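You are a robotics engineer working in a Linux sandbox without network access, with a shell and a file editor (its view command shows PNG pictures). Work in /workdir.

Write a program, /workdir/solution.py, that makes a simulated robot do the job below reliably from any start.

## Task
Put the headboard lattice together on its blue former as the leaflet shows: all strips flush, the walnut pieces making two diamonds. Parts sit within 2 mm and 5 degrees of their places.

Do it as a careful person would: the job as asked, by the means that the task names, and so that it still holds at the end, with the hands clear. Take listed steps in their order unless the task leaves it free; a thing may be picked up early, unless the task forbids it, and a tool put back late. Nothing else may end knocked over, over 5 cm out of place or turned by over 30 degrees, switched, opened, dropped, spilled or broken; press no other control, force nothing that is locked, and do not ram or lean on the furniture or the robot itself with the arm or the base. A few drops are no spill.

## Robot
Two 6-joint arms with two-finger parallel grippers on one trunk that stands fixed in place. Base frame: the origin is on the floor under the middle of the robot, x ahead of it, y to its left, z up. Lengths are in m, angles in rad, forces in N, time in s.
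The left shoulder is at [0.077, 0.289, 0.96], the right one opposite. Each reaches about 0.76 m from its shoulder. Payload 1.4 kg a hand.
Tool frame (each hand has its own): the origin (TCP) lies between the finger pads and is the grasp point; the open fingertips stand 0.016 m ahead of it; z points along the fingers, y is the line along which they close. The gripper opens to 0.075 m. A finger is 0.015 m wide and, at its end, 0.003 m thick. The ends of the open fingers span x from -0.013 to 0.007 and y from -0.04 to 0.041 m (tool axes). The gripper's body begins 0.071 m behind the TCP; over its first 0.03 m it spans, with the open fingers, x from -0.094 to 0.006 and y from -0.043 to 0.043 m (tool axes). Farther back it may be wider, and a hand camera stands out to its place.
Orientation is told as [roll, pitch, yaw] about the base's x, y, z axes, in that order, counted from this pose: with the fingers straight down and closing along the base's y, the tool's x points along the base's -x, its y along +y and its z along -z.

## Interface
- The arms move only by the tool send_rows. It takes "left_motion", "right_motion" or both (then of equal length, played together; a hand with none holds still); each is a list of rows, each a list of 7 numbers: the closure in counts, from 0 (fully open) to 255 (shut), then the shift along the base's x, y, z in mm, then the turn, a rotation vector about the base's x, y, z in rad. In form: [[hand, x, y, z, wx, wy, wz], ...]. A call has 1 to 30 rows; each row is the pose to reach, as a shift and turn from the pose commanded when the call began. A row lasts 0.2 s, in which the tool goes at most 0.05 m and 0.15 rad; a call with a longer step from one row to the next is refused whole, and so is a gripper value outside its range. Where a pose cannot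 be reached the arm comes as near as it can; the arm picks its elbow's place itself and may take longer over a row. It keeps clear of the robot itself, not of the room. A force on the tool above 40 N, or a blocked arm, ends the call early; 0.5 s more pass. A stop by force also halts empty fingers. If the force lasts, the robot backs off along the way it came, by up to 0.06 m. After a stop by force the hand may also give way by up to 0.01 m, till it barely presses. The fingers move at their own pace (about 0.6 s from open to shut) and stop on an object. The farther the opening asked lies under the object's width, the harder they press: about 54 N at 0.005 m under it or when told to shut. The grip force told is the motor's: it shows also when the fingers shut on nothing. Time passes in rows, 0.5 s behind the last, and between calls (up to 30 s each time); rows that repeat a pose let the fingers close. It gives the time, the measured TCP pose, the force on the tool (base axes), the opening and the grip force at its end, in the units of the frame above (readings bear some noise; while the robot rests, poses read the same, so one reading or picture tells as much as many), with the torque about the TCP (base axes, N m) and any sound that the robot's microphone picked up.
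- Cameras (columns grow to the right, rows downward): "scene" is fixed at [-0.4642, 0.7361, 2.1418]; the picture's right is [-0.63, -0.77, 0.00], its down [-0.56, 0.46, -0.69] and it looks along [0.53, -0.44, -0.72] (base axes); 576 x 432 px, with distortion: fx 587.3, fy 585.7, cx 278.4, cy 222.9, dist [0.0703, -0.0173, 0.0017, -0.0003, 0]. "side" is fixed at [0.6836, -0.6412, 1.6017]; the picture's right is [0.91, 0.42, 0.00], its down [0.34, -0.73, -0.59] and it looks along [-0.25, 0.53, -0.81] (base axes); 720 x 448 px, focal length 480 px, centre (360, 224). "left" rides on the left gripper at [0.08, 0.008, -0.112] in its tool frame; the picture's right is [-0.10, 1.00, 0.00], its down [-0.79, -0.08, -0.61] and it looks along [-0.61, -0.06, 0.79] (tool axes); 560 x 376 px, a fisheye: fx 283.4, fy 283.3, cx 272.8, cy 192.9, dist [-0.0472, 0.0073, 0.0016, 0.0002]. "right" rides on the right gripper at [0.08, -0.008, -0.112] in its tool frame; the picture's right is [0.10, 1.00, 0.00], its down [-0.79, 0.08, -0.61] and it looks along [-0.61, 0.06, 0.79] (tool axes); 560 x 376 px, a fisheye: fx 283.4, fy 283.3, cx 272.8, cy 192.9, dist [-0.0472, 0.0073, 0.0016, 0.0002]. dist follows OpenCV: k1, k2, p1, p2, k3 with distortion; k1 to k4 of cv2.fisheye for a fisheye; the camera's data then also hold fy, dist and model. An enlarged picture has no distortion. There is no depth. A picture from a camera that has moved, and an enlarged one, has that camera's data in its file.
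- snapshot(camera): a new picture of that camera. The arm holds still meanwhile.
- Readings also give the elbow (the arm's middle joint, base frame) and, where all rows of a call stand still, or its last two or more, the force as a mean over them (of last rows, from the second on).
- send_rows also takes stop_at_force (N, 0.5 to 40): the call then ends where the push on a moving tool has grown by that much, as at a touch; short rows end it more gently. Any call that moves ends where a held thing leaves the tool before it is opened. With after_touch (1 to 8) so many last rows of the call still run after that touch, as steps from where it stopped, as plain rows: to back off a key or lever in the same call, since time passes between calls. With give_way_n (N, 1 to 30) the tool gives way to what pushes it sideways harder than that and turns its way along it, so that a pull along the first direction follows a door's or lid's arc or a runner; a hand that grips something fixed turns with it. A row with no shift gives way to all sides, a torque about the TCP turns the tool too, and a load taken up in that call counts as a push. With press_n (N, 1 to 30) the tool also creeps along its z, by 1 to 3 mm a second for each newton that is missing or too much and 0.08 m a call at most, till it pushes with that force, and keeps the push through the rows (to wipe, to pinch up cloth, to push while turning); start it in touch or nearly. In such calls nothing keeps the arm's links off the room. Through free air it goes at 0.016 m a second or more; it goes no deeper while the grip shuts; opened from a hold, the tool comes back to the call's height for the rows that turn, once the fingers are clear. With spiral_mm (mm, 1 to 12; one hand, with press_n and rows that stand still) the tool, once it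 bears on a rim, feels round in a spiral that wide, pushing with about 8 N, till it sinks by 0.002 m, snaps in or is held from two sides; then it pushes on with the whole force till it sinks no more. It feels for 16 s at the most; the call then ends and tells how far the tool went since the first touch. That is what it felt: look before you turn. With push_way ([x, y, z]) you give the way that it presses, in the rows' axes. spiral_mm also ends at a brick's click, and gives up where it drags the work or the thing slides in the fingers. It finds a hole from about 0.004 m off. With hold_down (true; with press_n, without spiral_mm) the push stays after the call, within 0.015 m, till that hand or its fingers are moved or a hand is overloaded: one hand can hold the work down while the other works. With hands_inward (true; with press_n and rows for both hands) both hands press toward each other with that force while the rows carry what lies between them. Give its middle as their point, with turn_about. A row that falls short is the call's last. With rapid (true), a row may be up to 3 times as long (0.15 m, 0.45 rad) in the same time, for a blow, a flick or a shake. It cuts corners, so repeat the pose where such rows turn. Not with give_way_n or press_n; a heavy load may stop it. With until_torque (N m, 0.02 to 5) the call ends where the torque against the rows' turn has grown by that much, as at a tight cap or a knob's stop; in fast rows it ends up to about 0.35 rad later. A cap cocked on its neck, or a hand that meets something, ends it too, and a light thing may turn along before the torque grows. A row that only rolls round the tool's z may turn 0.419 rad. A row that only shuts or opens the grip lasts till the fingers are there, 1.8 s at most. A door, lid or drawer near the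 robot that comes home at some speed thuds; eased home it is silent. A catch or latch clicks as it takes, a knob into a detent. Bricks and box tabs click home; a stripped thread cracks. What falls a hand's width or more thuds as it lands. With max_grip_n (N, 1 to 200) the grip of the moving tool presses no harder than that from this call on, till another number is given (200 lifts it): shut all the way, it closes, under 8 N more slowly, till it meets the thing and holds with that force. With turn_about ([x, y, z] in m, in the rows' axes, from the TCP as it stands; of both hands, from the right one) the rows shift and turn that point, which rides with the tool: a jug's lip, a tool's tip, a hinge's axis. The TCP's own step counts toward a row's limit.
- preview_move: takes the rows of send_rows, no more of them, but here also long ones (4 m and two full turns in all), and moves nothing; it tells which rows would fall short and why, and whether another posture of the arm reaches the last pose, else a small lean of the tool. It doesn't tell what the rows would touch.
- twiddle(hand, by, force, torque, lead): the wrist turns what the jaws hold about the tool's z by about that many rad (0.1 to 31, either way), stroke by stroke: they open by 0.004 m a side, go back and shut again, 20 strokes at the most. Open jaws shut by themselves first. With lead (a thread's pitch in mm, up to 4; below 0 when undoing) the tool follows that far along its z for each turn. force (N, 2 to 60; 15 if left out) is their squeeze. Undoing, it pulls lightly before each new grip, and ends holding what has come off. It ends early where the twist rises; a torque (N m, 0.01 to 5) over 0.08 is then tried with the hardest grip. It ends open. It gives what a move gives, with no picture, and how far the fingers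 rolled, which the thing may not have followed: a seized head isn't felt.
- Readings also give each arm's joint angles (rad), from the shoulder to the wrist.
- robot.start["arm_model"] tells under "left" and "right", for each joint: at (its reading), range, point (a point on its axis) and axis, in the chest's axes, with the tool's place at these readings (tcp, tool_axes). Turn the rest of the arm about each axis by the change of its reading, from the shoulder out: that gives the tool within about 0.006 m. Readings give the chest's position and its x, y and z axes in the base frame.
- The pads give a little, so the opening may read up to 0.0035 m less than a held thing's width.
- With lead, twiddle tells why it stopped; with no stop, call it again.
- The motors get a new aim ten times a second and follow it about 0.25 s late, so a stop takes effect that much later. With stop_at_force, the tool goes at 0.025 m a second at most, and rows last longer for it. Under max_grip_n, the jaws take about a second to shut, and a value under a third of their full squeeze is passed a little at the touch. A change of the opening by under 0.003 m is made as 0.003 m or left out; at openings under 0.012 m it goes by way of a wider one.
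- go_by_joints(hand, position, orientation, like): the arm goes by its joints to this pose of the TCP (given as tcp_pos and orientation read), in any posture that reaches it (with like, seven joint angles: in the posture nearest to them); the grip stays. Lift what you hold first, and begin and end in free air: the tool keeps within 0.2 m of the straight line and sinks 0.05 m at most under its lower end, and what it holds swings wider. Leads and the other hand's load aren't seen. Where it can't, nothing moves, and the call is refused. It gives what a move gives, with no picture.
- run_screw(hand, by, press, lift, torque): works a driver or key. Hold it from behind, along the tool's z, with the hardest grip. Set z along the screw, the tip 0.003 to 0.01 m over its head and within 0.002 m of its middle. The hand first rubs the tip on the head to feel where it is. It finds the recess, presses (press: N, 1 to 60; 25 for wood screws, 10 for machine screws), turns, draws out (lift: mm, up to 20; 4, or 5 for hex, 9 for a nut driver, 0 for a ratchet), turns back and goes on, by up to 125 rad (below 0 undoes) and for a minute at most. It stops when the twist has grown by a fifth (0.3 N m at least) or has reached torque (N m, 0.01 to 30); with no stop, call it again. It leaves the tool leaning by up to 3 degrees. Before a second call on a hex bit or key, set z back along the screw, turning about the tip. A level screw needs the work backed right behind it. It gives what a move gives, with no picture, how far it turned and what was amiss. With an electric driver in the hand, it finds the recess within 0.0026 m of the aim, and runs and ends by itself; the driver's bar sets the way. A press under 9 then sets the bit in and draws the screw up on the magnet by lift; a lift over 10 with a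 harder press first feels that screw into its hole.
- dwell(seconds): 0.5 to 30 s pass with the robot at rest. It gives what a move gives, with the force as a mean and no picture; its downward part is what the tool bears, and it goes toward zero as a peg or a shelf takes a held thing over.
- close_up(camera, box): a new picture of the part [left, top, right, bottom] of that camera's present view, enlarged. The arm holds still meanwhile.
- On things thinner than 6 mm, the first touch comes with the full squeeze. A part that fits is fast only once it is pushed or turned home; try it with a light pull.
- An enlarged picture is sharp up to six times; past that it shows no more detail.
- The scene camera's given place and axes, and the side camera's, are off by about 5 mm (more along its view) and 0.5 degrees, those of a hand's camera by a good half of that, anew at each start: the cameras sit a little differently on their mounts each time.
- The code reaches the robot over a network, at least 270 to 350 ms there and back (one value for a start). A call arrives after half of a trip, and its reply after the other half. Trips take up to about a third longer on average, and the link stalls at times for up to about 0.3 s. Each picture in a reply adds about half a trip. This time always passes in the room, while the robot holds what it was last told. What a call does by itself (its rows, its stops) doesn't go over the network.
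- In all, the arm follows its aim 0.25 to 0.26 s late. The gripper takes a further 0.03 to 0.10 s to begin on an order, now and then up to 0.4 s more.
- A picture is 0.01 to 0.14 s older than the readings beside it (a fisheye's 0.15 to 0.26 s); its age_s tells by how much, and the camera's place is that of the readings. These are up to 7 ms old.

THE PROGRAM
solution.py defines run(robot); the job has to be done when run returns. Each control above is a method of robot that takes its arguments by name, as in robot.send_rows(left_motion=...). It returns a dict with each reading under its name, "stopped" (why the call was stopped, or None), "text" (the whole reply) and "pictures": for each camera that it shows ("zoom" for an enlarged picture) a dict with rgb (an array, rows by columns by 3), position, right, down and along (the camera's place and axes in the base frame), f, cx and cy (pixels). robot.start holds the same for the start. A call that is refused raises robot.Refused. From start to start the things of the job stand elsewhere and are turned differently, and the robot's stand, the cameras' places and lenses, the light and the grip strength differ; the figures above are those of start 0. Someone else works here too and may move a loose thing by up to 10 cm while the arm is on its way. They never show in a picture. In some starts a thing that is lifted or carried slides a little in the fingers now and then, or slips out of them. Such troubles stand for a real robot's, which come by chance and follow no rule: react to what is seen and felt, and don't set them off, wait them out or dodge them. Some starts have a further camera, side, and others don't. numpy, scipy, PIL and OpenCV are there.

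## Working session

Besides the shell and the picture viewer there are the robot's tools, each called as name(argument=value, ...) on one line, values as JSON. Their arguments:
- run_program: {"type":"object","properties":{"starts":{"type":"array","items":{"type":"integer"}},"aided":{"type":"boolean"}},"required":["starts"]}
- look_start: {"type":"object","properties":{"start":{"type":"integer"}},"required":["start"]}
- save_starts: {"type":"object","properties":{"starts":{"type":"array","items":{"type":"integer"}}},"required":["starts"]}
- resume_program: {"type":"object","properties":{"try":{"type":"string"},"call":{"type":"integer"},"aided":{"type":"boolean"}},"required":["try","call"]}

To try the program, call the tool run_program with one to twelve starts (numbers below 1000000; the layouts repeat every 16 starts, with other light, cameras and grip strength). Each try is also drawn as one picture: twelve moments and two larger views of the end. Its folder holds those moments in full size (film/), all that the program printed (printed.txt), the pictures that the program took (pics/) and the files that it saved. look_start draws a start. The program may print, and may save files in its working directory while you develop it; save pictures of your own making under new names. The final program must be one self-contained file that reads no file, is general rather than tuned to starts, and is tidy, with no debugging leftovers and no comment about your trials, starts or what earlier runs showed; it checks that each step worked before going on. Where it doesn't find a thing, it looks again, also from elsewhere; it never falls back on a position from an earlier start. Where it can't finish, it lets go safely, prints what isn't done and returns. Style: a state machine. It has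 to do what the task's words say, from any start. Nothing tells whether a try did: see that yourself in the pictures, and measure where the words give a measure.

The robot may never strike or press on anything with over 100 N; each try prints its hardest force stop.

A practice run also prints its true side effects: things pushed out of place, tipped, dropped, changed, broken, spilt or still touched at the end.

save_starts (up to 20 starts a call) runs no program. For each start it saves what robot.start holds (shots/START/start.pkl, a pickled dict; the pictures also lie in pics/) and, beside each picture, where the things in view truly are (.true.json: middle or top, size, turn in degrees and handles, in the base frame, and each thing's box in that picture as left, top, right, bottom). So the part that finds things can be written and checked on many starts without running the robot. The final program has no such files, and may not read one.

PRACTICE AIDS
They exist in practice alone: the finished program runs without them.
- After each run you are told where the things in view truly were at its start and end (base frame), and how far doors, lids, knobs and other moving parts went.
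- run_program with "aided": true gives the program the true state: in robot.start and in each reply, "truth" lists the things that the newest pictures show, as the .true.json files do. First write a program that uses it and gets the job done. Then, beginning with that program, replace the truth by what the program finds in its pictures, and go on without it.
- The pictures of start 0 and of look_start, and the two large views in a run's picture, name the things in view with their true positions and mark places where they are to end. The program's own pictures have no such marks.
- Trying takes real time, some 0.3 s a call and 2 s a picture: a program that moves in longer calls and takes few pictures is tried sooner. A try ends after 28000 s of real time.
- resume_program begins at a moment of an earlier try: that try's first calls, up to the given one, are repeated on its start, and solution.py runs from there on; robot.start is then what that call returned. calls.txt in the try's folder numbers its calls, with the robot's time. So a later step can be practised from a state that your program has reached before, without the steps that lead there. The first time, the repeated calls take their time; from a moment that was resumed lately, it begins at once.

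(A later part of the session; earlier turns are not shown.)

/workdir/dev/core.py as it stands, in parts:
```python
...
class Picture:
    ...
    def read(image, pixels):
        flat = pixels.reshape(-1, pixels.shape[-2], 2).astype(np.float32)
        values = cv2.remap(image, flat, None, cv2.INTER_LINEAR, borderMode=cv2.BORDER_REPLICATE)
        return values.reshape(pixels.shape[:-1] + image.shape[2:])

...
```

run_program(starts=[512000,512002,512003,512004,512006,512007,512010,512011,512014,512015])

```text
start 512000: the program ran to its end; ended at 1272 s after 524 calls; force stops 0; side effects: none; picture: runs/057_start512000/film.png
truly, at the start (base frame, m): long lattice strip middle [0.35, 0.0, 0.749], turned -90.0 degrees; long lattice strip middle [0.391, 0.0, 0.749], turned -90.0 degrees; long lattice strip middle [0.432, 0.0, 0.749], turned -90.0 degrees; short lattice strip middle [0.5, 0.216, 0.749], turned -90.0 degrees; short lattice strip middle [0.483, 0.254, 0.749], turned 93.0 degrees; short lattice strip middle [0.5, 0.296, 0.749], turned -90.0 degrees; short lattice strip middle [0.574, 0.329, 0.749], turned -88.0 degrees; short lattice strip middle [0.5, 0.376, 0.749], turned -90.0 degrees; walnut diagonal middle [0.352, -0.237, 0.749], turned -43.0 degrees; walnut diagonal middle [0.659, -0.347, 0.749], turned 143.0 degrees; walnut diagonal middle [0.428, -0.313, 0.749], turned 177.0 degrees; walnut diagonal middle [0.34, -0.346, 0.749], turned 122.0 degrees; walnut diagonal middle [0.411, -0.225, 0.749], turned -87.0 degrees; walnut diagonal middle [0.61, -0.243, 0.749], turned 6.0 degrees; walnut diagonal middle [0.56, -0.296, 0.749], turned 0.0 degrees; walnut diagonal middle [0.56, -0.336, 0.749], turned 0.0 degrees
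truly, at the end (base frame, m): long lattice strip middle [0.631, 0.013, 0.774], turned -90.0 degrees; long lattice strip middle [0.491, 0.012, 0.774], turned -90.0 degrees; long lattice strip middle [0.561, 0.012, 0.774], turned -90.0 degrees; short lattice strip middle [0.562, -0.128, 0.774], turned -90.0 degrees; short lattice strip middle [0.561, 0.012, 0.774], turned 90.0 degrees; short lattice strip middle [0.56, 0.152, 0.774], turned -90.0 degrees; short lattice strip middle [0.561, 0.082, 0.774], turned -90.0 degrees; short lattice strip middle [0.561, -0.058, 0.774], turned -90.0 degrees; walnut diagonal middle [0.526, -0.093, 0.774], turned -45.0 degrees; walnut diagonal middle [0.595, 0.117, 0.774], turned 134.0 degrees; walnut diagonal middle [0.596, -0.023, 0.774], turned 135.0 degrees; walnut diagonal middle [0.596, -0.093, 0.774], turned -134.0 degrees; walnut diagonal middle [0.526, -0.023, 0.774], turned 46.0 degrees; walnut diagonal middle [0.525, 0.117, 0.774], turned 46.0 degrees; walnut diagonal middle [0.526, 0.047, 0.774], turned 135.0 degrees; walnut diagonal middle [0.596, 0.047, 0.774], turned 45.0 degrees
Done: all parts were seen flush in their places.

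start 512002: the program ran to its end; ended at 1331 s after 524 calls; force stops 0; side effects: none; picture: runs/057_start512002/film.png
truly, at the start (base frame, m): long lattice strip middle [0.242, -0.059, 0.749], turned 84.0 degrees; long lattice strip middle [0.291, -0.1, 0.749], turned -90.0 degrees; long lattice strip middle [0.332, -0.1, 0.749], turned -90.0 degrees; short lattice strip middle [0.4, 0.116, 0.749], turned -90.0 degrees; short lattice strip middle [0.4, 0.156, 0.749], turned -90.0 degrees; short lattice strip middle [0.4, 0.196, 0.749], turned -90.0 degrees; short lattice strip middle [0.4, 0.236, 0.749], turned -90.0 degrees; short lattice strip middle [0.4, 0.276, 0.749], turned -90.0 degrees; walnut diagonal middle [0.328, -0.326, 0.749], turned -34.0 degrees; walnut diagonal middle [0.241, -0.398, 0.749], turned -141.0 degrees; walnut diagonal middle [0.34, -0.396, 0.749], turned 0.0 degrees; walnut diagonal middle [0.264, -0.481, 0.734], turned 176.0 degrees; walnut diagonal middle [0.547, -0.458, 0.749], turned 127.0 degrees; walnut diagonal middle [0.472, -0.452, 0.749], turned -44.0 degrees; walnut diagonal middle [0.528, -0.318, 0.749], turned 176.0 degrees; walnut diagonal middle [0.233, -0.31, 0.749], turned 161.0 degrees
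truly, at the end (base frame, m): long lattice strip middle [0.39, -0.1, 0.774], turned 90.0 degrees; long lattice strip middle [0.46, -0.1, 0.774], turned -90.0 degrees; long lattice strip middle [0.53, -0.1, 0.774], turned -90.0 degrees; short lattice strip middle [0.46, -0.101, 0.774], turned -90.0 degrees; short lattice strip middle [0.46, -0.171, 0.774], turned -90.0 degrees; short lattice strip middle [0.46, -0.241, 0.774], turned -90.0 degrees; short lattice strip middle [0.46, 0.04, 0.774], turned -90.0 degrees; short lattice strip middle [0.46, -0.031, 0.774], turned -90.0 degrees; walnut diagonal middle [0.425, -0.136, 0.774], turned 45.0 degrees; walnut diagonal middle [0.495, -0.136, 0.774], turned 135.0 degrees; walnut diagonal middle [0.425, 0.004, 0.774], turned 45.0 degrees; walnut diagonal middle [0.495, 0.005, 0.774], turned 134.0 degrees; walnut diagonal middle [0.495, -0.206, 0.774], turned -135.0 degrees; walnut diagonal middle [0.425, -0.206, 0.774], turned -45.0 degrees; walnut diagonal middle [0.425, -0.066, 0.774], turned 135.0 degrees; walnut diagonal middle [0.495, -0.066, 0.774], turned -135.0 degrees
Could not guide the part into its place: the walnut piece does not go in
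Could not pick a part up: the walnut piece is not where it was
Done: all parts were seen flush in their places.

start 512003: the program ran to its end; ended at 1481 s after 560 calls; force stops 0; side effects: none; picture: runs/057_start512003/film.png
truly, at the start (base frame, m): long lattice strip middle [0.3, -0.05, 0.749], turned -90.0 degrees; long lattice strip middle [0.341, -0.05, 0.749], turned -90.0 degrees; long lattice strip middle [0.382, -0.05, 0.749], turned -90.0 degrees; short lattice strip middle [0.365, 0.172, 0.749], turned -96.0 degrees; short lattice strip middle [0.45, 0.206, 0.749], turned -90.0 degrees; short lattice strip middle [0.45, 0.246, 0.749], turned -90.0 degrees; short lattice strip middle [0.493, 0.28, 0.749], turned 86.0 degrees; short lattice strip middle [0.45, 0.326, 0.749], turned -90.0 degrees; walnut diagonal middle [0.39, -0.266, 0.749], turned 0.0 degrees; walnut diagonal middle [0.39, -0.306, 0.749], turned 0.0 degrees; walnut diagonal middle [0.485, -0.329, 0.749], turned 145.0 degrees; walnut diagonal middle [0.362, -0.399, 0.749], turned 65.0 degrees; walnut diagonal middle [0.51, -0.266, 0.749], turned 0.0 degrees; walnut diagonal middle [0.607, -0.313, 0.749], turned 22.0 degrees; walnut diagonal middle [0.499, -0.398, 0.749], turned -143.0 degrees; walnut diagonal middle [0.279, -0.375, 0.749], turned 16.0 degrees
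truly, at the end (base frame, m): long lattice strip middle [0.441, -0.05, 0.774], turned -90.0 degrees; long lattice strip middle [0.511, -0.05, 0.774], turned -90.0 degrees; long lattice strip middle [0.581, -0.05, 0.774], turned -90.0 degrees; short lattice strip middle [0.511, -0.121, 0.774], turned -90.0 degrees; short lattice strip middle [0.511, 0.09, 0.774], turned -90.0 degrees; short lattice strip middle [0.511, 0.019, 0.774], turned -90.0 degrees; short lattice strip middle [0.511, -0.05, 0.774], turned 90.0 degrees; short lattice strip middle [0.511, -0.191, 0.774], turned -90.0 degrees; walnut diagonal middle [0.546, 0.054, 0.774], turned 134.0 degrees; walnut diagonal middle [0.476, -0.015, 0.774], turned 135.0 degrees; walnut diagonal middle [0.476, 0.054, 0.774], turned -135.0 degrees; walnut diagonal middle [0.476, -0.085, 0.774], turned 45.0 degrees; walnut diagonal middle [0.546, -0.156, 0.774], turned 45.0 degrees; walnut diagonal middle [0.476, -0.156, 0.774], turned -45.0 degrees; walnut diagonal middle [0.546, -0.015, 0.774], turned -135.0 degrees; walnut diagonal middle [0.545, -0.085, 0.774], turned -46.0 degrees
Could not pick a part up: the walnut piece is not where it was
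Could not guide the part into its place: the walnut piece does not go in
Could not guide the part into its place: the walnut piece does not go in
Could not guide the part into its place: the walnut piece does not go in
Could not guide the part into its place: the walnut piece does not go in
Done: all parts were seen flush in their places.

start 512004: the program ran to its end; ended at 1525 s after 606 calls; force stops 0; side effects: none; picture: runs/057_start512004/film.png
truly, at the start (base frame, m): long lattice strip middle [0.4, -0.1, 0.749], turned -90.0 degrees; long lattice strip middle [0.441, -0.1, 0.749], turned -90.0 degrees; long lattice strip middle [0.482, -0.1, 0.749], turned -90.0 degrees; short lattice strip middle [0.508, 0.11, 0.749], turned 84.0 degrees; short lattice strip middle [0.55, 0.156, 0.749], turned -90.0 degrees; short lattice strip middle [0.55, 0.196, 0.749], turned -90.0 degrees; short lattice strip middle [0.55, 0.236, 0.749], turned -90.0 degrees; short lattice strip middle [0.55, 0.276, 0.749], turned -90.0 degrees; walnut diagonal middle [0.482, -0.359, 0.749], turned 125.0 degrees; walnut diagonal middle [0.698, -0.448, 0.749], turned 93.0 degrees; walnut diagonal middle [0.409, -0.427, 0.749], turned -16.0 degrees; walnut diagonal middle [0.383, -0.317, 0.749], turned -146.0 degrees; walnut diagonal middle [0.535, -0.359, 0.749], turned 87.0 degrees; walnut diagonal middle [0.61, -0.356, 0.749], turned 0.0 degrees; walnut diagonal middle [0.525, -0.458, 0.749], turned -177.0 degrees; walnut diagonal middle [0.695, -0.341, 0.749], turned 110.0 degrees
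truly, at the end (base frame, m): long lattice strip middle [0.68, -0.097, 0.774], turned -89.0 degrees; long lattice strip middle [0.54, -0.099, 0.774], turned -89.0 degrees; long lattice strip middle [0.61, -0.098, 0.774], turned -89.0 degrees; short lattice strip middle [0.61, -0.098, 0.774], turned 91.0 degrees; short lattice strip middle [0.609, -0.028, 0.774], turned -89.0 degrees; short lattice strip middle [0.611, -0.168, 0.774], turned -89.0 degrees; short lattice strip middle [0.611, -0.238, 0.774], turned -89.0 degrees; short lattice strip middle [0.609, 0.042, 0.774], turned -89.0 degrees; walnut diagonal middle [0.574, -0.064, 0.774], turned 135.0 degrees; walnut diagonal middle [0.644, -0.063, 0.774], turned -134.0 degrees; walnut diagonal middle [0.574, 0.006, 0.774], turned 47.0 degrees; walnut diagonal middle [0.644, 0.007, 0.774], turned 135.0 degrees; walnut diagonal middle [0.576, -0.203, 0.774], turned -45.0 degrees; walnut diagonal middle [0.646, -0.203, 0.774], turned 46.0 degrees; walnut diagonal middle [0.575, -0.134, 0.774], turned -134.0 degrees; walnut diagonal middle [0.645, -0.133, 0.774], turned 135.0 degrees
Could not choose the next part and place: no walnut piece can be brought to its place
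Could not pick a part up: the walnut piece is not where it was
Done: all parts were seen flush in their places.

start 512006: the program ran to its end; ended at 1270 s after 502 calls; force stops 0; side effects: none; picture: runs/057_start512006/film.png
truly, at the start (base frame, m): long lattice strip middle [0.35, 0.05, 0.749], turned -90.0 degrees; long lattice strip middle [0.391, 0.05, 0.749], turned -90.0 degrees; long lattice strip middle [0.432, 0.05, 0.749], turned -90.0 degrees; short lattice strip middle [0.5, 0.266, 0.749], turned -90.0 degrees; short lattice strip middle [0.5, 0.306, 0.749], turned -90.0 degrees; short lattice strip middle [0.5, 0.346, 0.749], turned -90.0 degrees; short lattice strip middle [0.5, 0.386, 0.749], turned -90.0 degrees; short lattice strip middle [0.5, 0.426, 0.749], turned -90.0 degrees; walnut diagonal middle [0.377, -0.177, 0.749], turned 5.0 degrees; walnut diagonal middle [0.588, -0.17, 0.749], turned 4.0 degrees; walnut diagonal middle [0.353, -0.262, 0.749], turned -71.0 degrees; walnut diagonal middle [0.471, -0.29, 0.749], turned 67.0 degrees; walnut diagonal middle [0.566, -0.256, 0.749], turned -38.0 degrees; walnut diagonal middle [0.56, -0.206, 0.749], turned 0.0 degrees; walnut diagonal middle [0.561, -0.324, 0.74], turned 165.0 degrees; walnut diagonal middle [0.646, -0.254, 0.749], turned 103.0 degrees
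truly, at the end (base frame, m): long lattice strip middle [0.644, 0.051, 0.774], turned -89.0 degrees; long lattice strip middle [0.504, 0.049, 0.774], turned -89.0 degrees; long lattice strip middle [0.574, 0.05, 0.774], turned -89.0 degrees; short lattice strip middle [0.572, 0.19, 0.774], turned -89.0 degrees; short lattice strip middle [0.573, 0.119, 0.774], turned -89.0 degrees; short lattice strip middle [0.575, -0.02, 0.774], turned -89.0 degrees; short lattice strip middle [0.574, 0.05, 0.774], turned -89.0 degrees; short lattice strip middle [0.576, -0.09, 0.774], turned -89.0 degrees; walnut diagonal middle [0.539, 0.084, 0.774], turned -45.0 degrees; walnut diagonal middle [0.537, 0.154, 0.774], turned 47.0 degrees; walnut diagonal middle [0.609, 0.015, 0.774], turned 135.0 degrees; walnut diagonal middle [0.61, -0.055, 0.774], turned 46.0 degrees; walnut diagonal middle [0.54, 0.014, 0.774], turned 46.0 degrees; walnut diagonal middle [0.54, -0.056, 0.774], turned -45.0 degrees; walnut diagonal middle [0.609, 0.085, 0.774], turned -134.0 degrees; walnut diagonal middle [0.607, 0.155, 0.774], turned 135.0 degrees
Could not pick a part up: the walnut piece lies otherwise than it seemed
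Done: all parts were seen flush in their places.

start 512007: the program ran to its end; ended at 1366 s after 544 calls; force stops 0; side effects: none; picture: runs/057_start512007/film.png
truly, at the start (base frame, m): long lattice strip middle [0.3, 0.0, 0.749], turned -90.0 degrees; long lattice strip middle [0.341, 0.0, 0.749], turned -90.0 degrees; long lattice strip middle [0.382, 0.0, 0.749], turned -90.0 degrees; short lattice strip middle [0.45, 0.216, 0.749], turned -90.0 degrees; short lattice strip middle [0.45, 0.256, 0.749], turned -90.0 degrees; short lattice strip middle [0.45, 0.296, 0.749], turned -90.0 degrees; short lattice strip middle [0.477, 0.333, 0.749], turned -92.0 degrees; short lattice strip middle [0.45, 0.376, 0.749], turned -90.0 degrees; walnut diagonal middle [0.444, -0.238, 0.749], turned -37.0 degrees; walnut diagonal middle [0.307, -0.254, 0.749], turned -173.0 degrees; walnut diagonal middle [0.34, -0.206, 0.749], turned 171.0 degrees; walnut diagonal middle [0.427, -0.292, 0.749], turned 175.0 degrees; walnut diagonal middle [0.365, -0.368, 0.74], turned -180.0 degrees; walnut diagonal middle [0.532, -0.388, 0.74], turned 147.0 degrees; walnut diagonal middle [0.591, -0.247, 0.749], turned 98.0 degrees; walnut diagonal middle [0.603, -0.363, 0.748], turned 110.0 degrees
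truly, at the end (base frame, m): long lattice strip middle [0.44, 0.001, 0.774], turned -90.0 degrees; long lattice strip middle [0.51, 0.001, 0.774], turned -90.0 degrees; long lattice strip middle [0.581, 0.001, 0.774], turned -90.0 degrees; short lattice strip middle [0.511, 0.001, 0.774], turned -90.0 degrees; short lattice strip middle [0.511, 0.071, 0.774], turned -90.0 degrees; short lattice strip middle [0.511, -0.069, 0.774], turned -90.0 degrees; short lattice strip middle [0.511, 0.141, 0.774], turned -90.0 degrees; short lattice strip middle [0.51, -0.139, 0.774], turned -90.0 degrees; walnut diagonal middle [0.475, -0.105, 0.774], turned -45.0 degrees; walnut diagonal middle [0.545, -0.035, 0.774], turned -45.0 degrees; walnut diagonal middle [0.545, 0.035, 0.774], turned -135.0 degrees; walnut diagonal middle [0.475, -0.035, 0.774], turned -135.0 degrees; walnut diagonal middle [0.475, 0.035, 0.774], turned -45.0 degrees; walnut diagonal middle [0.475, 0.105, 0.774], turned -135.0 degrees; walnut diagonal middle [0.545, 0.106, 0.774], turned 134.0 degrees; walnut diagonal middle [0.545, -0.105, 0.774], turned -135.0 degrees
Could not pick a part up: the walnut piece lies otherwise than it seemed
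Done: all parts were seen flush in their places.

start 512010: the program ran to its end; ended at 1196 s after 474 calls; force stops 0; side effects: none; picture: runs/057_start512010/film.png
truly, at the start (base frame, m): long lattice strip middle [0.25, -0.05, 0.749], turned -90.0 degrees; long lattice strip middle [0.291, -0.05, 0.749], turned -90.0 degrees; long lattice strip middle [0.332, -0.05, 0.749], turned -90.0 degrees; short lattice strip middle [0.4, 0.166, 0.749], turned -90.0 degrees; short lattice strip middle [0.4, 0.206, 0.749], turned -90.0 degrees; short lattice strip middle [0.4, 0.246, 0.749], turned -90.0 degrees; short lattice strip middle [0.332, 0.289, 0.749], turned 97.0 degrees; short lattice strip middle [0.4, 0.326, 0.749], turned -90.0 degrees; walnut diagonal middle [0.302, -0.392, 0.749], turned 97.0 degrees; walnut diagonal middle [0.48, -0.424, 0.74], turned -7.0 degrees; walnut diagonal middle [0.238, -0.348, 0.749], turned 173.0 degrees; walnut diagonal middle [0.345, -0.358, 0.749], turned 72.0 degrees; walnut diagonal middle [0.268, -0.279, 0.749], turned -86.0 degrees; walnut diagonal middle [0.51, -0.285, 0.749], turned -86.0 degrees; walnut diagonal middle [0.387, -0.339, 0.749], turned -102.0 degrees; walnut diagonal middle [0.444, -0.252, 0.749], turned -177.0 degrees
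truly, at the end (base frame, m): long lattice strip middle [0.391, -0.05, 0.774], turned -90.0 degrees; long lattice strip middle [0.461, -0.05, 0.774], turned -90.0 degrees; long lattice strip middle [0.531, -0.05, 0.774], turned -90.0 degrees; short lattice strip middle [0.461, 0.02, 0.774], turned -90.0 degrees; short lattice strip middle [0.461, -0.12, 0.774], turned -90.0 degrees; short lattice strip middle [0.461, -0.19, 0.774], turned -90.0 degrees; short lattice strip middle [0.461, 0.09, 0.774], turned 90.0 degrees; short lattice strip middle [0.461, -0.05, 0.774], turned -90.0 degrees; walnut diagonal middle [0.496, -0.155, 0.774], turned -134.0 degrees; walnut diagonal middle [0.425, -0.015, 0.774], turned -45.0 degrees; walnut diagonal middle [0.496, 0.055, 0.774], turned -45.0 degrees; walnut diagonal middle [0.426, -0.086, 0.774], turned 45.0 degrees; walnut diagonal middle [0.496, -0.085, 0.774], turned -45.0 degrees; walnut diagonal middle [0.426, -0.156, 0.774], turned -45.0 degrees; walnut diagonal middle [0.425, 0.055, 0.774], turned -135.0 degrees; walnut diagonal middle [0.496, -0.015, 0.774], turned -134.0 degrees
Done: all parts were seen flush in their places.

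start 512011: the program ran to its end; ended at 1289 s after 539 calls; force stops 0; side effects: none; picture: runs/057_start512011/film.png
truly, at the start (base frame, m): long lattice strip middle [0.404, -0.215, 0.749], turned 87.0 degrees; long lattice strip middle [0.441, -0.05, 0.749], turned -90.0 degrees; long lattice strip middle [0.482, -0.05, 0.749], turned -90.0 degrees; short lattice strip middle [0.55, 0.166, 0.749], turned -90.0 degrees; short lattice strip middle [0.55, 0.206, 0.749], turned -90.0 degrees; short lattice strip middle [0.55, 0.246, 0.749], turned -90.0 degrees; short lattice strip middle [0.55, 0.286, 0.749], turned -90.0 degrees; short lattice strip middle [0.55, 0.326, 0.749], turned -90.0 degrees; walnut diagonal middle [0.49, -0.266, 0.749], turned 0.0 degrees; walnut diagonal middle [0.49, -0.306, 0.749], turned 0.0 degrees; walnut diagonal middle [0.49, -0.346, 0.749], turned 0.0 degrees; walnut diagonal middle [0.486, -0.431, 0.74], turned -179.0 degrees; walnut diagonal middle [0.619, -0.271, 0.749], turned 20.0 degrees; walnut diagonal middle [0.61, -0.306, 0.749], turned 0.0 degrees; walnut diagonal middle [0.61, -0.346, 0.749], turned 0.0 degrees; walnut diagonal middle [0.651, -0.43, 0.739], turned -146.0 degrees
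truly, at the end (base frame, m): long lattice strip middle [0.684, -0.046, 0.774], turned 91.0 degrees; long lattice strip middle [0.544, -0.049, 0.774], turned -89.0 degrees; long lattice strip middle [0.614, -0.048, 0.774], turned -89.0 degrees; short lattice strip middle [0.615, -0.117, 0.774], turned -89.0 degrees; short lattice strip middle [0.611, 0.092, 0.774], turned -89.0 degrees; short lattice strip middle [0.614, -0.048, 0.774], turned -89.0 degrees; short lattice strip middle [0.613, 0.022, 0.774], turned -89.0 degrees; short lattice strip middle [0.616, -0.187, 0.774], turned -89.0 degrees; walnut diagonal middle [0.648, -0.012, 0.774], turned 46.0 degrees; walnut diagonal middle [0.58, -0.153, 0.774], turned -45.0 degrees; walnut diagonal middle [0.649, -0.082, 0.774], turned -44.0 degrees; walnut diagonal middle [0.578, -0.014, 0.774], turned 136.0 degrees; walnut diagonal middle [0.65, -0.152, 0.774], turned 47.0 degrees; walnut diagonal middle [0.577, 0.056, 0.774], turned 47.0 degrees; walnut diagonal middle [0.579, -0.083, 0.774], turned 46.0 degrees; walnut diagonal middle [0.647, 0.058, 0.774], turned -45.0 degrees
Done: all parts were seen flush in their places.

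start 512014: the program ran to its end; ended at 1277 s after 522 calls; force stops 0; side effects: none; picture: runs/057_start512014/film.png
truly, at the start (base frame, m): long lattice strip middle [0.35, -0.1, 0.749], turned -90.0 degrees; long lattice strip middle [0.391, -0.1, 0.749], turned -90.0 degrees; long lattice strip middle [0.432, -0.1, 0.749], turned -90.0 degrees; short lattice strip middle [0.5, 0.116, 0.749], turned -90.0 degrees; short lattice strip middle [0.5, 0.156, 0.749], turned -90.0 degrees; short lattice strip middle [0.5, 0.196, 0.749], turned -90.0 degrees; short lattice strip middle [0.5, 0.236, 0.749], turned -90.0 degrees; short lattice strip middle [0.5, 0.276, 0.749], turned -90.0 degrees; walnut diagonal middle [0.403, -0.433, 0.749], turned 177.0 degrees; walnut diagonal middle [0.475, -0.47, 0.74], turned -3.0 degrees; walnut diagonal middle [0.47, -0.36, 0.749], turned -48.0 degrees; walnut diagonal middle [0.374, -0.47, 0.74], turned 180.0 degrees; walnut diagonal middle [0.582, -0.332, 0.749], turned -5.0 degrees; walnut diagonal middle [0.596, -0.375, 0.749], turned 1.0 degrees; walnut diagonal middle [0.351, -0.367, 0.749], turned 106.0 degrees; walnut diagonal middle [0.632, -0.483, 0.745], turned -53.0 degrees
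truly, at the end (base frame, m): long lattice strip middle [0.65, -0.096, 0.774], turned -89.0 degrees; long lattice strip middle [0.51, -0.097, 0.774], turned -89.0 degrees; long lattice strip middle [0.58, -0.096, 0.774], turned -89.0 degrees; short lattice strip middle [0.58, -0.096, 0.774], turned -89.0 degrees; short lattice strip middle [0.578, 0.044, 0.774], turned -89.0 degrees; short lattice strip middle [0.579, -0.027, 0.774], turned -89.0 degrees; short lattice strip middle [0.58, -0.166, 0.774], turned -89.0 degrees; short lattice strip middle [0.581, -0.236, 0.774], turned -89.0 degrees; walnut diagonal middle [0.614, -0.061, 0.774], turned -134.0 degrees; walnut diagonal middle [0.545, -0.202, 0.774], turned -45.0 degrees; walnut diagonal middle [0.545, -0.132, 0.774], turned 46.0 degrees; walnut diagonal middle [0.615, -0.131, 0.774], turned 136.0 degrees; walnut diagonal middle [0.544, -0.062, 0.774], turned -45.0 degrees; walnut diagonal middle [0.543, 0.008, 0.774], turned 46.0 degrees; walnut diagonal middle [0.615, -0.201, 0.774], turned -134.0 degrees; walnut diagonal middle [0.613, 0.009, 0.774], turned -45.0 degrees
Done: all parts were seen flush in their places.

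start 512015: the program ran to its end; ended at 1186 s after 480 calls; force stops 0; side effects: none; picture: runs/057_start512015/film.png
truly, at the start (base frame, m): long lattice strip middle [0.3, -0.1, 0.749], turned -90.0 degrees; long lattice strip middle [0.341, -0.1, 0.749], turned -90.0 degrees; long lattice strip middle [0.382, -0.1, 0.749], turned -90.0 degrees; short lattice strip middle [0.45, 0.116, 0.749], turned -90.0 degrees; short lattice strip middle [0.45, 0.156, 0.749], turned -90.0 degrees; short lattice strip middle [0.561, 0.194, 0.749], turned 93.0 degrees; short lattice strip middle [0.45, 0.236, 0.749], turned -90.0 degrees; short lattice strip middle [0.45, 0.276, 0.749], turned -90.0 degrees; walnut diagonal middle [0.609, -0.345, 0.749], turned 43.0 degrees; walnut diagonal middle [0.3, -0.476, 0.74], turned -167.0 degrees; walnut diagonal middle [0.39, -0.396, 0.749], turned 0.0 degrees; walnut diagonal middle [0.313, -0.393, 0.749], turned 88.0 degrees; walnut diagonal middle [0.51, -0.316, 0.749], turned 0.0 degrees; walnut diagonal middle [0.473, -0.385, 0.749], turned -55.0 degrees; walnut diagonal middle [0.458, -0.474, 0.74], turned 1.0 degrees; walnut diagonal middle [0.567, -0.445, 0.749], turned 65.0 degrees
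truly, at the end (base frame, m): long lattice strip middle [0.441, -0.1, 0.774], turned -90.0 degrees; long lattice strip middle [0.511, -0.1, 0.774], turned -90.0 degrees; long lattice strip middle [0.581, -0.1, 0.774], turned -90.0 degrees; short lattice strip middle [0.511, -0.1, 0.774], turned -90.0 degrees; short lattice strip middle [0.511, -0.03, 0.774], turned -90.0 degrees; short lattice strip middle [0.511, 0.04, 0.774], turned 90.0 degrees; short lattice strip middle [0.511, -0.17, 0.774], turned -90.0 degrees; short lattice strip middle [0.511, -0.24, 0.774], turned -90.0 degrees; walnut diagonal middle [0.475, 0.005, 0.774], turned 45.0 degrees; walnut diagonal middle [0.475, -0.065, 0.774], turned 135.0 degrees; walnut diagonal middle [0.546, -0.066, 0.774], turned 45.0 degrees; walnut diagonal middle [0.546, -0.136, 0.774], turned 135.0 degrees; walnut diagonal middle [0.546, -0.205, 0.774], turned 46.0 degrees; walnut diagonal middle [0.475, -0.205, 0.774], turned -45.0 degrees; walnut diagonal middle [0.475, -0.136, 0.774], turned 45.0 degrees; walnut diagonal middle [0.545, 0.005, 0.774], turned -46.0 degrees
Done: all parts were seen flush in their places.
```

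```bash
cd /workdir && cat > t57.py <<'EOF'
import re
src=open('t52.py').read()
D={512000:"631 13 -90 491 12 -90 561 12 -90 562 -128 -90 561 12 90 560 152 -90 561 82 -90 561 -58 -90 526 -93 -45 595 117 134 596 -23 135 596 -93 -134 526 -23 46 525 117 46 526 47 135 596 47 45",
512002:"390 -100 90 460 -100 -90 530 -100 -90 460 -101 -90 460 -171 -90 460 -241 -90 460 40 -90 460 -31 -90 425 -136 45 495 -136 135 425 4 45 495 5 134 495 -206 -135 425 -206 -45 425 -66 135 495 -66 -135",
512003:"441 -50 -90 511 -50 -90 581 -50 -90 511 -121 -90 511 90 -90 511 19 -90 511 -50 90 511 -191 -90 546 54 134 476 -15 135 476 54 -135 476 -85 45 546 -156 45 476 -156 -45 546 -15 -135 545 -85 -46",
512004:"680 -97 -89 540 -99 -89 610 -98 -89 610 -98 91 609 -28 -89 611 -168 -89 611 -238 -89 609 42 -89 574 -64 135 644 -63 -134 574 6 47 644 7 135 576 -203 -45 646 -203 46 575 -134 -134 645 -133 135",
512006:"644 51 -89 504 49 -89 574 50 -89 572 190 -89 573 119 -89 575 -20 -89 574 50 -89 576 -90 -89 539 84 -45 537 154 47 609 15 135 610 -55 46 540 14 46 540 -56 -45 609 85 -134 607 155 135",
512007:"440 1 -90 510 1 -90 581 1 -90 511 1 -90 511 71 -90 511 -69 -90 511 141 -90 510 -139 -90 475 -105 -45 545 -35 -45 545 35 -135 475 -35 -135 475 35 -45 475 105 -135 545 106 134 545 -105 -135",
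512010:"391 -50 -90 461 -50 -90 531 -50 -90 461 20 -90 461 -120 -90 461 -190 -90 461 90 90 461 -50 -90 496 -155 -134 425 -15 -45 496 55 -45 426 -86 45 496 -85 -45 426 -156 -45 425 55 -135 496 -15 -134",
512011:"684 -46 91 544 -49 -89 614 -48 -89 615 -117 -89 611 92 -89 614 -48 -89 613 22 -89 616 -187 -89 648 -12 46 580 -153 -45 649 -82 -44 578 -14 136 650 -152 47 577 56 47 579 -83 46 647 58 -45",
512014:"650 -96 -89 510 -97 -89 580 -96 -89 580 -96 -89 578 44 -89 579 -27 -89 580 -166 -89 581 -236 -89 614 -61 -134 545 -202 -45 545 -132 46 615 -131 136 544 -62 -45 543 8 46 615 -201 -134 613 9 -45",
512015:"441 -100 -90 511 -100 -90 581 -100 -90 511 -100 -90 511 -30 -90 511 40 90 511 -170 -90 511 -240 -90 475 5 45 475 -65 135 546 -66 45 546 -136 135 546 -205 46 475 -205 -45 475 -136 45 545 5 -46"}
exec(src[:src.index('# x, y')]+src[src.index('G=['):])
EOF
python3 t57.py
for d in runs/057_*; do echo "== $d"; cat $d/printed.txt; grep -ciE "thud|left the tool|leaves the tool|slip" $d/calls.txt; done
head -5 runs/057_start512002/calls.txt
python3 - <<'EOF'
from PIL import Image
import glob
fs=sorted(glob.glob('/workdir/runs/057_*/film.png'))
print(Image.open(fs[0]).size)
print(sorted(glob.glob('/workdir/runs/057_start512003/film/*')))
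EOF
```

```text
512000 places filled 16 worst 0.6 mm 1.3 deg centre [5.609e+02 1.210e+01 3.000e-01]
512002 places filled 16 worst 0.7 mm 1.0 deg centre [ 460.  -100.7    0. ]
512003 places filled 16 worst 1.0 mm 1.0 deg centre [510.9 -50.4  -0. ]
512004 places filled 16 worst 0.7 mm 1.4 deg centre [ 6.099e+02 -9.820e+01  6.000e-01]
512006 places filled 16 worst 0.7 mm 1.2 deg centre [573.9  49.7   0.8]
512007 places filled 16 worst 0.9 mm 0.9 deg centre [ 5.103e+02  6.000e-01 -1.000e-01]
512010 places filled 16 worst 0.8 mm 0.9 deg centre [ 4.609e+02 -5.010e+01  1.000e-01]
512011 places filled 16 worst 0.7 mm 1.0 deg centre [613.7 -47.7   1. ]
512014 places filled 16 worst 0.7 mm 0.6 deg centre [579.5 -96.4   0.6]
512015 places filled 16 worst 1.1 mm 1.0 deg centre [ 510.7 -100.2    0. ]
== runs/057_start512000
Done: all parts were seen flush in their places.
0
== runs/057_start512002
Could not guide the part into its place: the walnut piece does not go in
Could not pick a part up: the walnut piece is not where it was
Done: all parts were seen flush in their places.
0
== runs/057_start512003
Could not pick a part up: the walnut piece is not where it was
Could not guide the part into its place: the walnut piece does not go in
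Could not guide the part into its place: the walnut piece does not go in
Could not guide the part into its place: the walnut piece does not go in
Could not guide the part into its place: the walnut piece does not go in
Done: all parts were seen flush in their places.
0
== runs/057_start512004
Could not choose the next part and place: no walnut piece can be brought to its place
Could not pick a part up: the walnut piece is not where it was
Done: all parts were seen flush in their places.
0
== runs/057_start512006
Could not pick a part up: the walnut piece lies otherwise than it seemed
Done: all parts were seen flush in their places.
0
== runs/057_start512007
Could not pick a part up: the walnut piece lies otherwise than it seemed
Done: all parts were seen flush in their places.
0
== runs/057_start512010
Done: all parts were seen flush in their places.
0
== runs/057_start512011
Done: all parts were seen flush in their places.
0
== runs/057_start512014
Done: all parts were seen flush in their places.
0
== runs/057_start512015
Done: all parts were seen flush in their places.
0
1 5.0 s send_rows
2 7.8 s send_rows
3 8.2 s snapshot
4 8.9 s snapshot
5 12.0 s send_rows
(1280, 1000)
['/workdir/runs/057_start512003/film/00_0s.png', '/workdir/runs/057_start512003/film/01_44s.png', '/workdir/runs/057_start512003/film/02_84s.png', '/workdir/runs/057_start512003/film/03_151s.png', '/workdir/runs/057_start512003/film/04_230s.png', '/workdir/runs/057_start512003/film/05_338s.png', '/workdir/runs/057_start512003/film/06_480s.png', '/workdir/runs/057_start512003/film/07_665s.png', '/workdir/runs/057_start512003/film/08_915s.png', '/workdir/runs/057_start512003/film/09_1084s.png', '/workdir/runs/057_start512003/film/10_1271s.png', '/workdir/runs/057_start512003/film/11_1481s.png']
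```

View /workdir/runs/057_start512003/film.png

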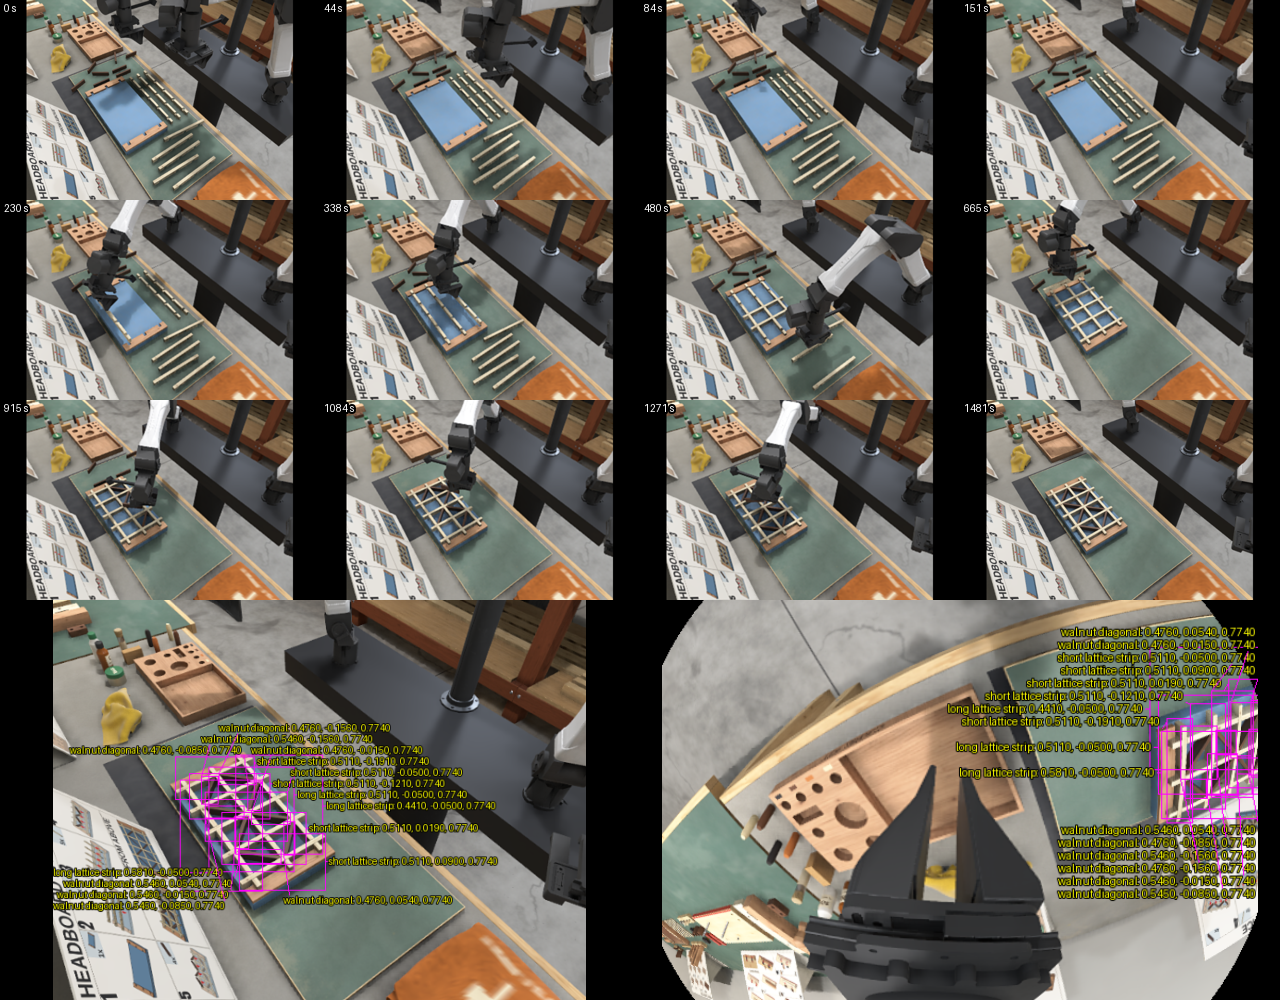

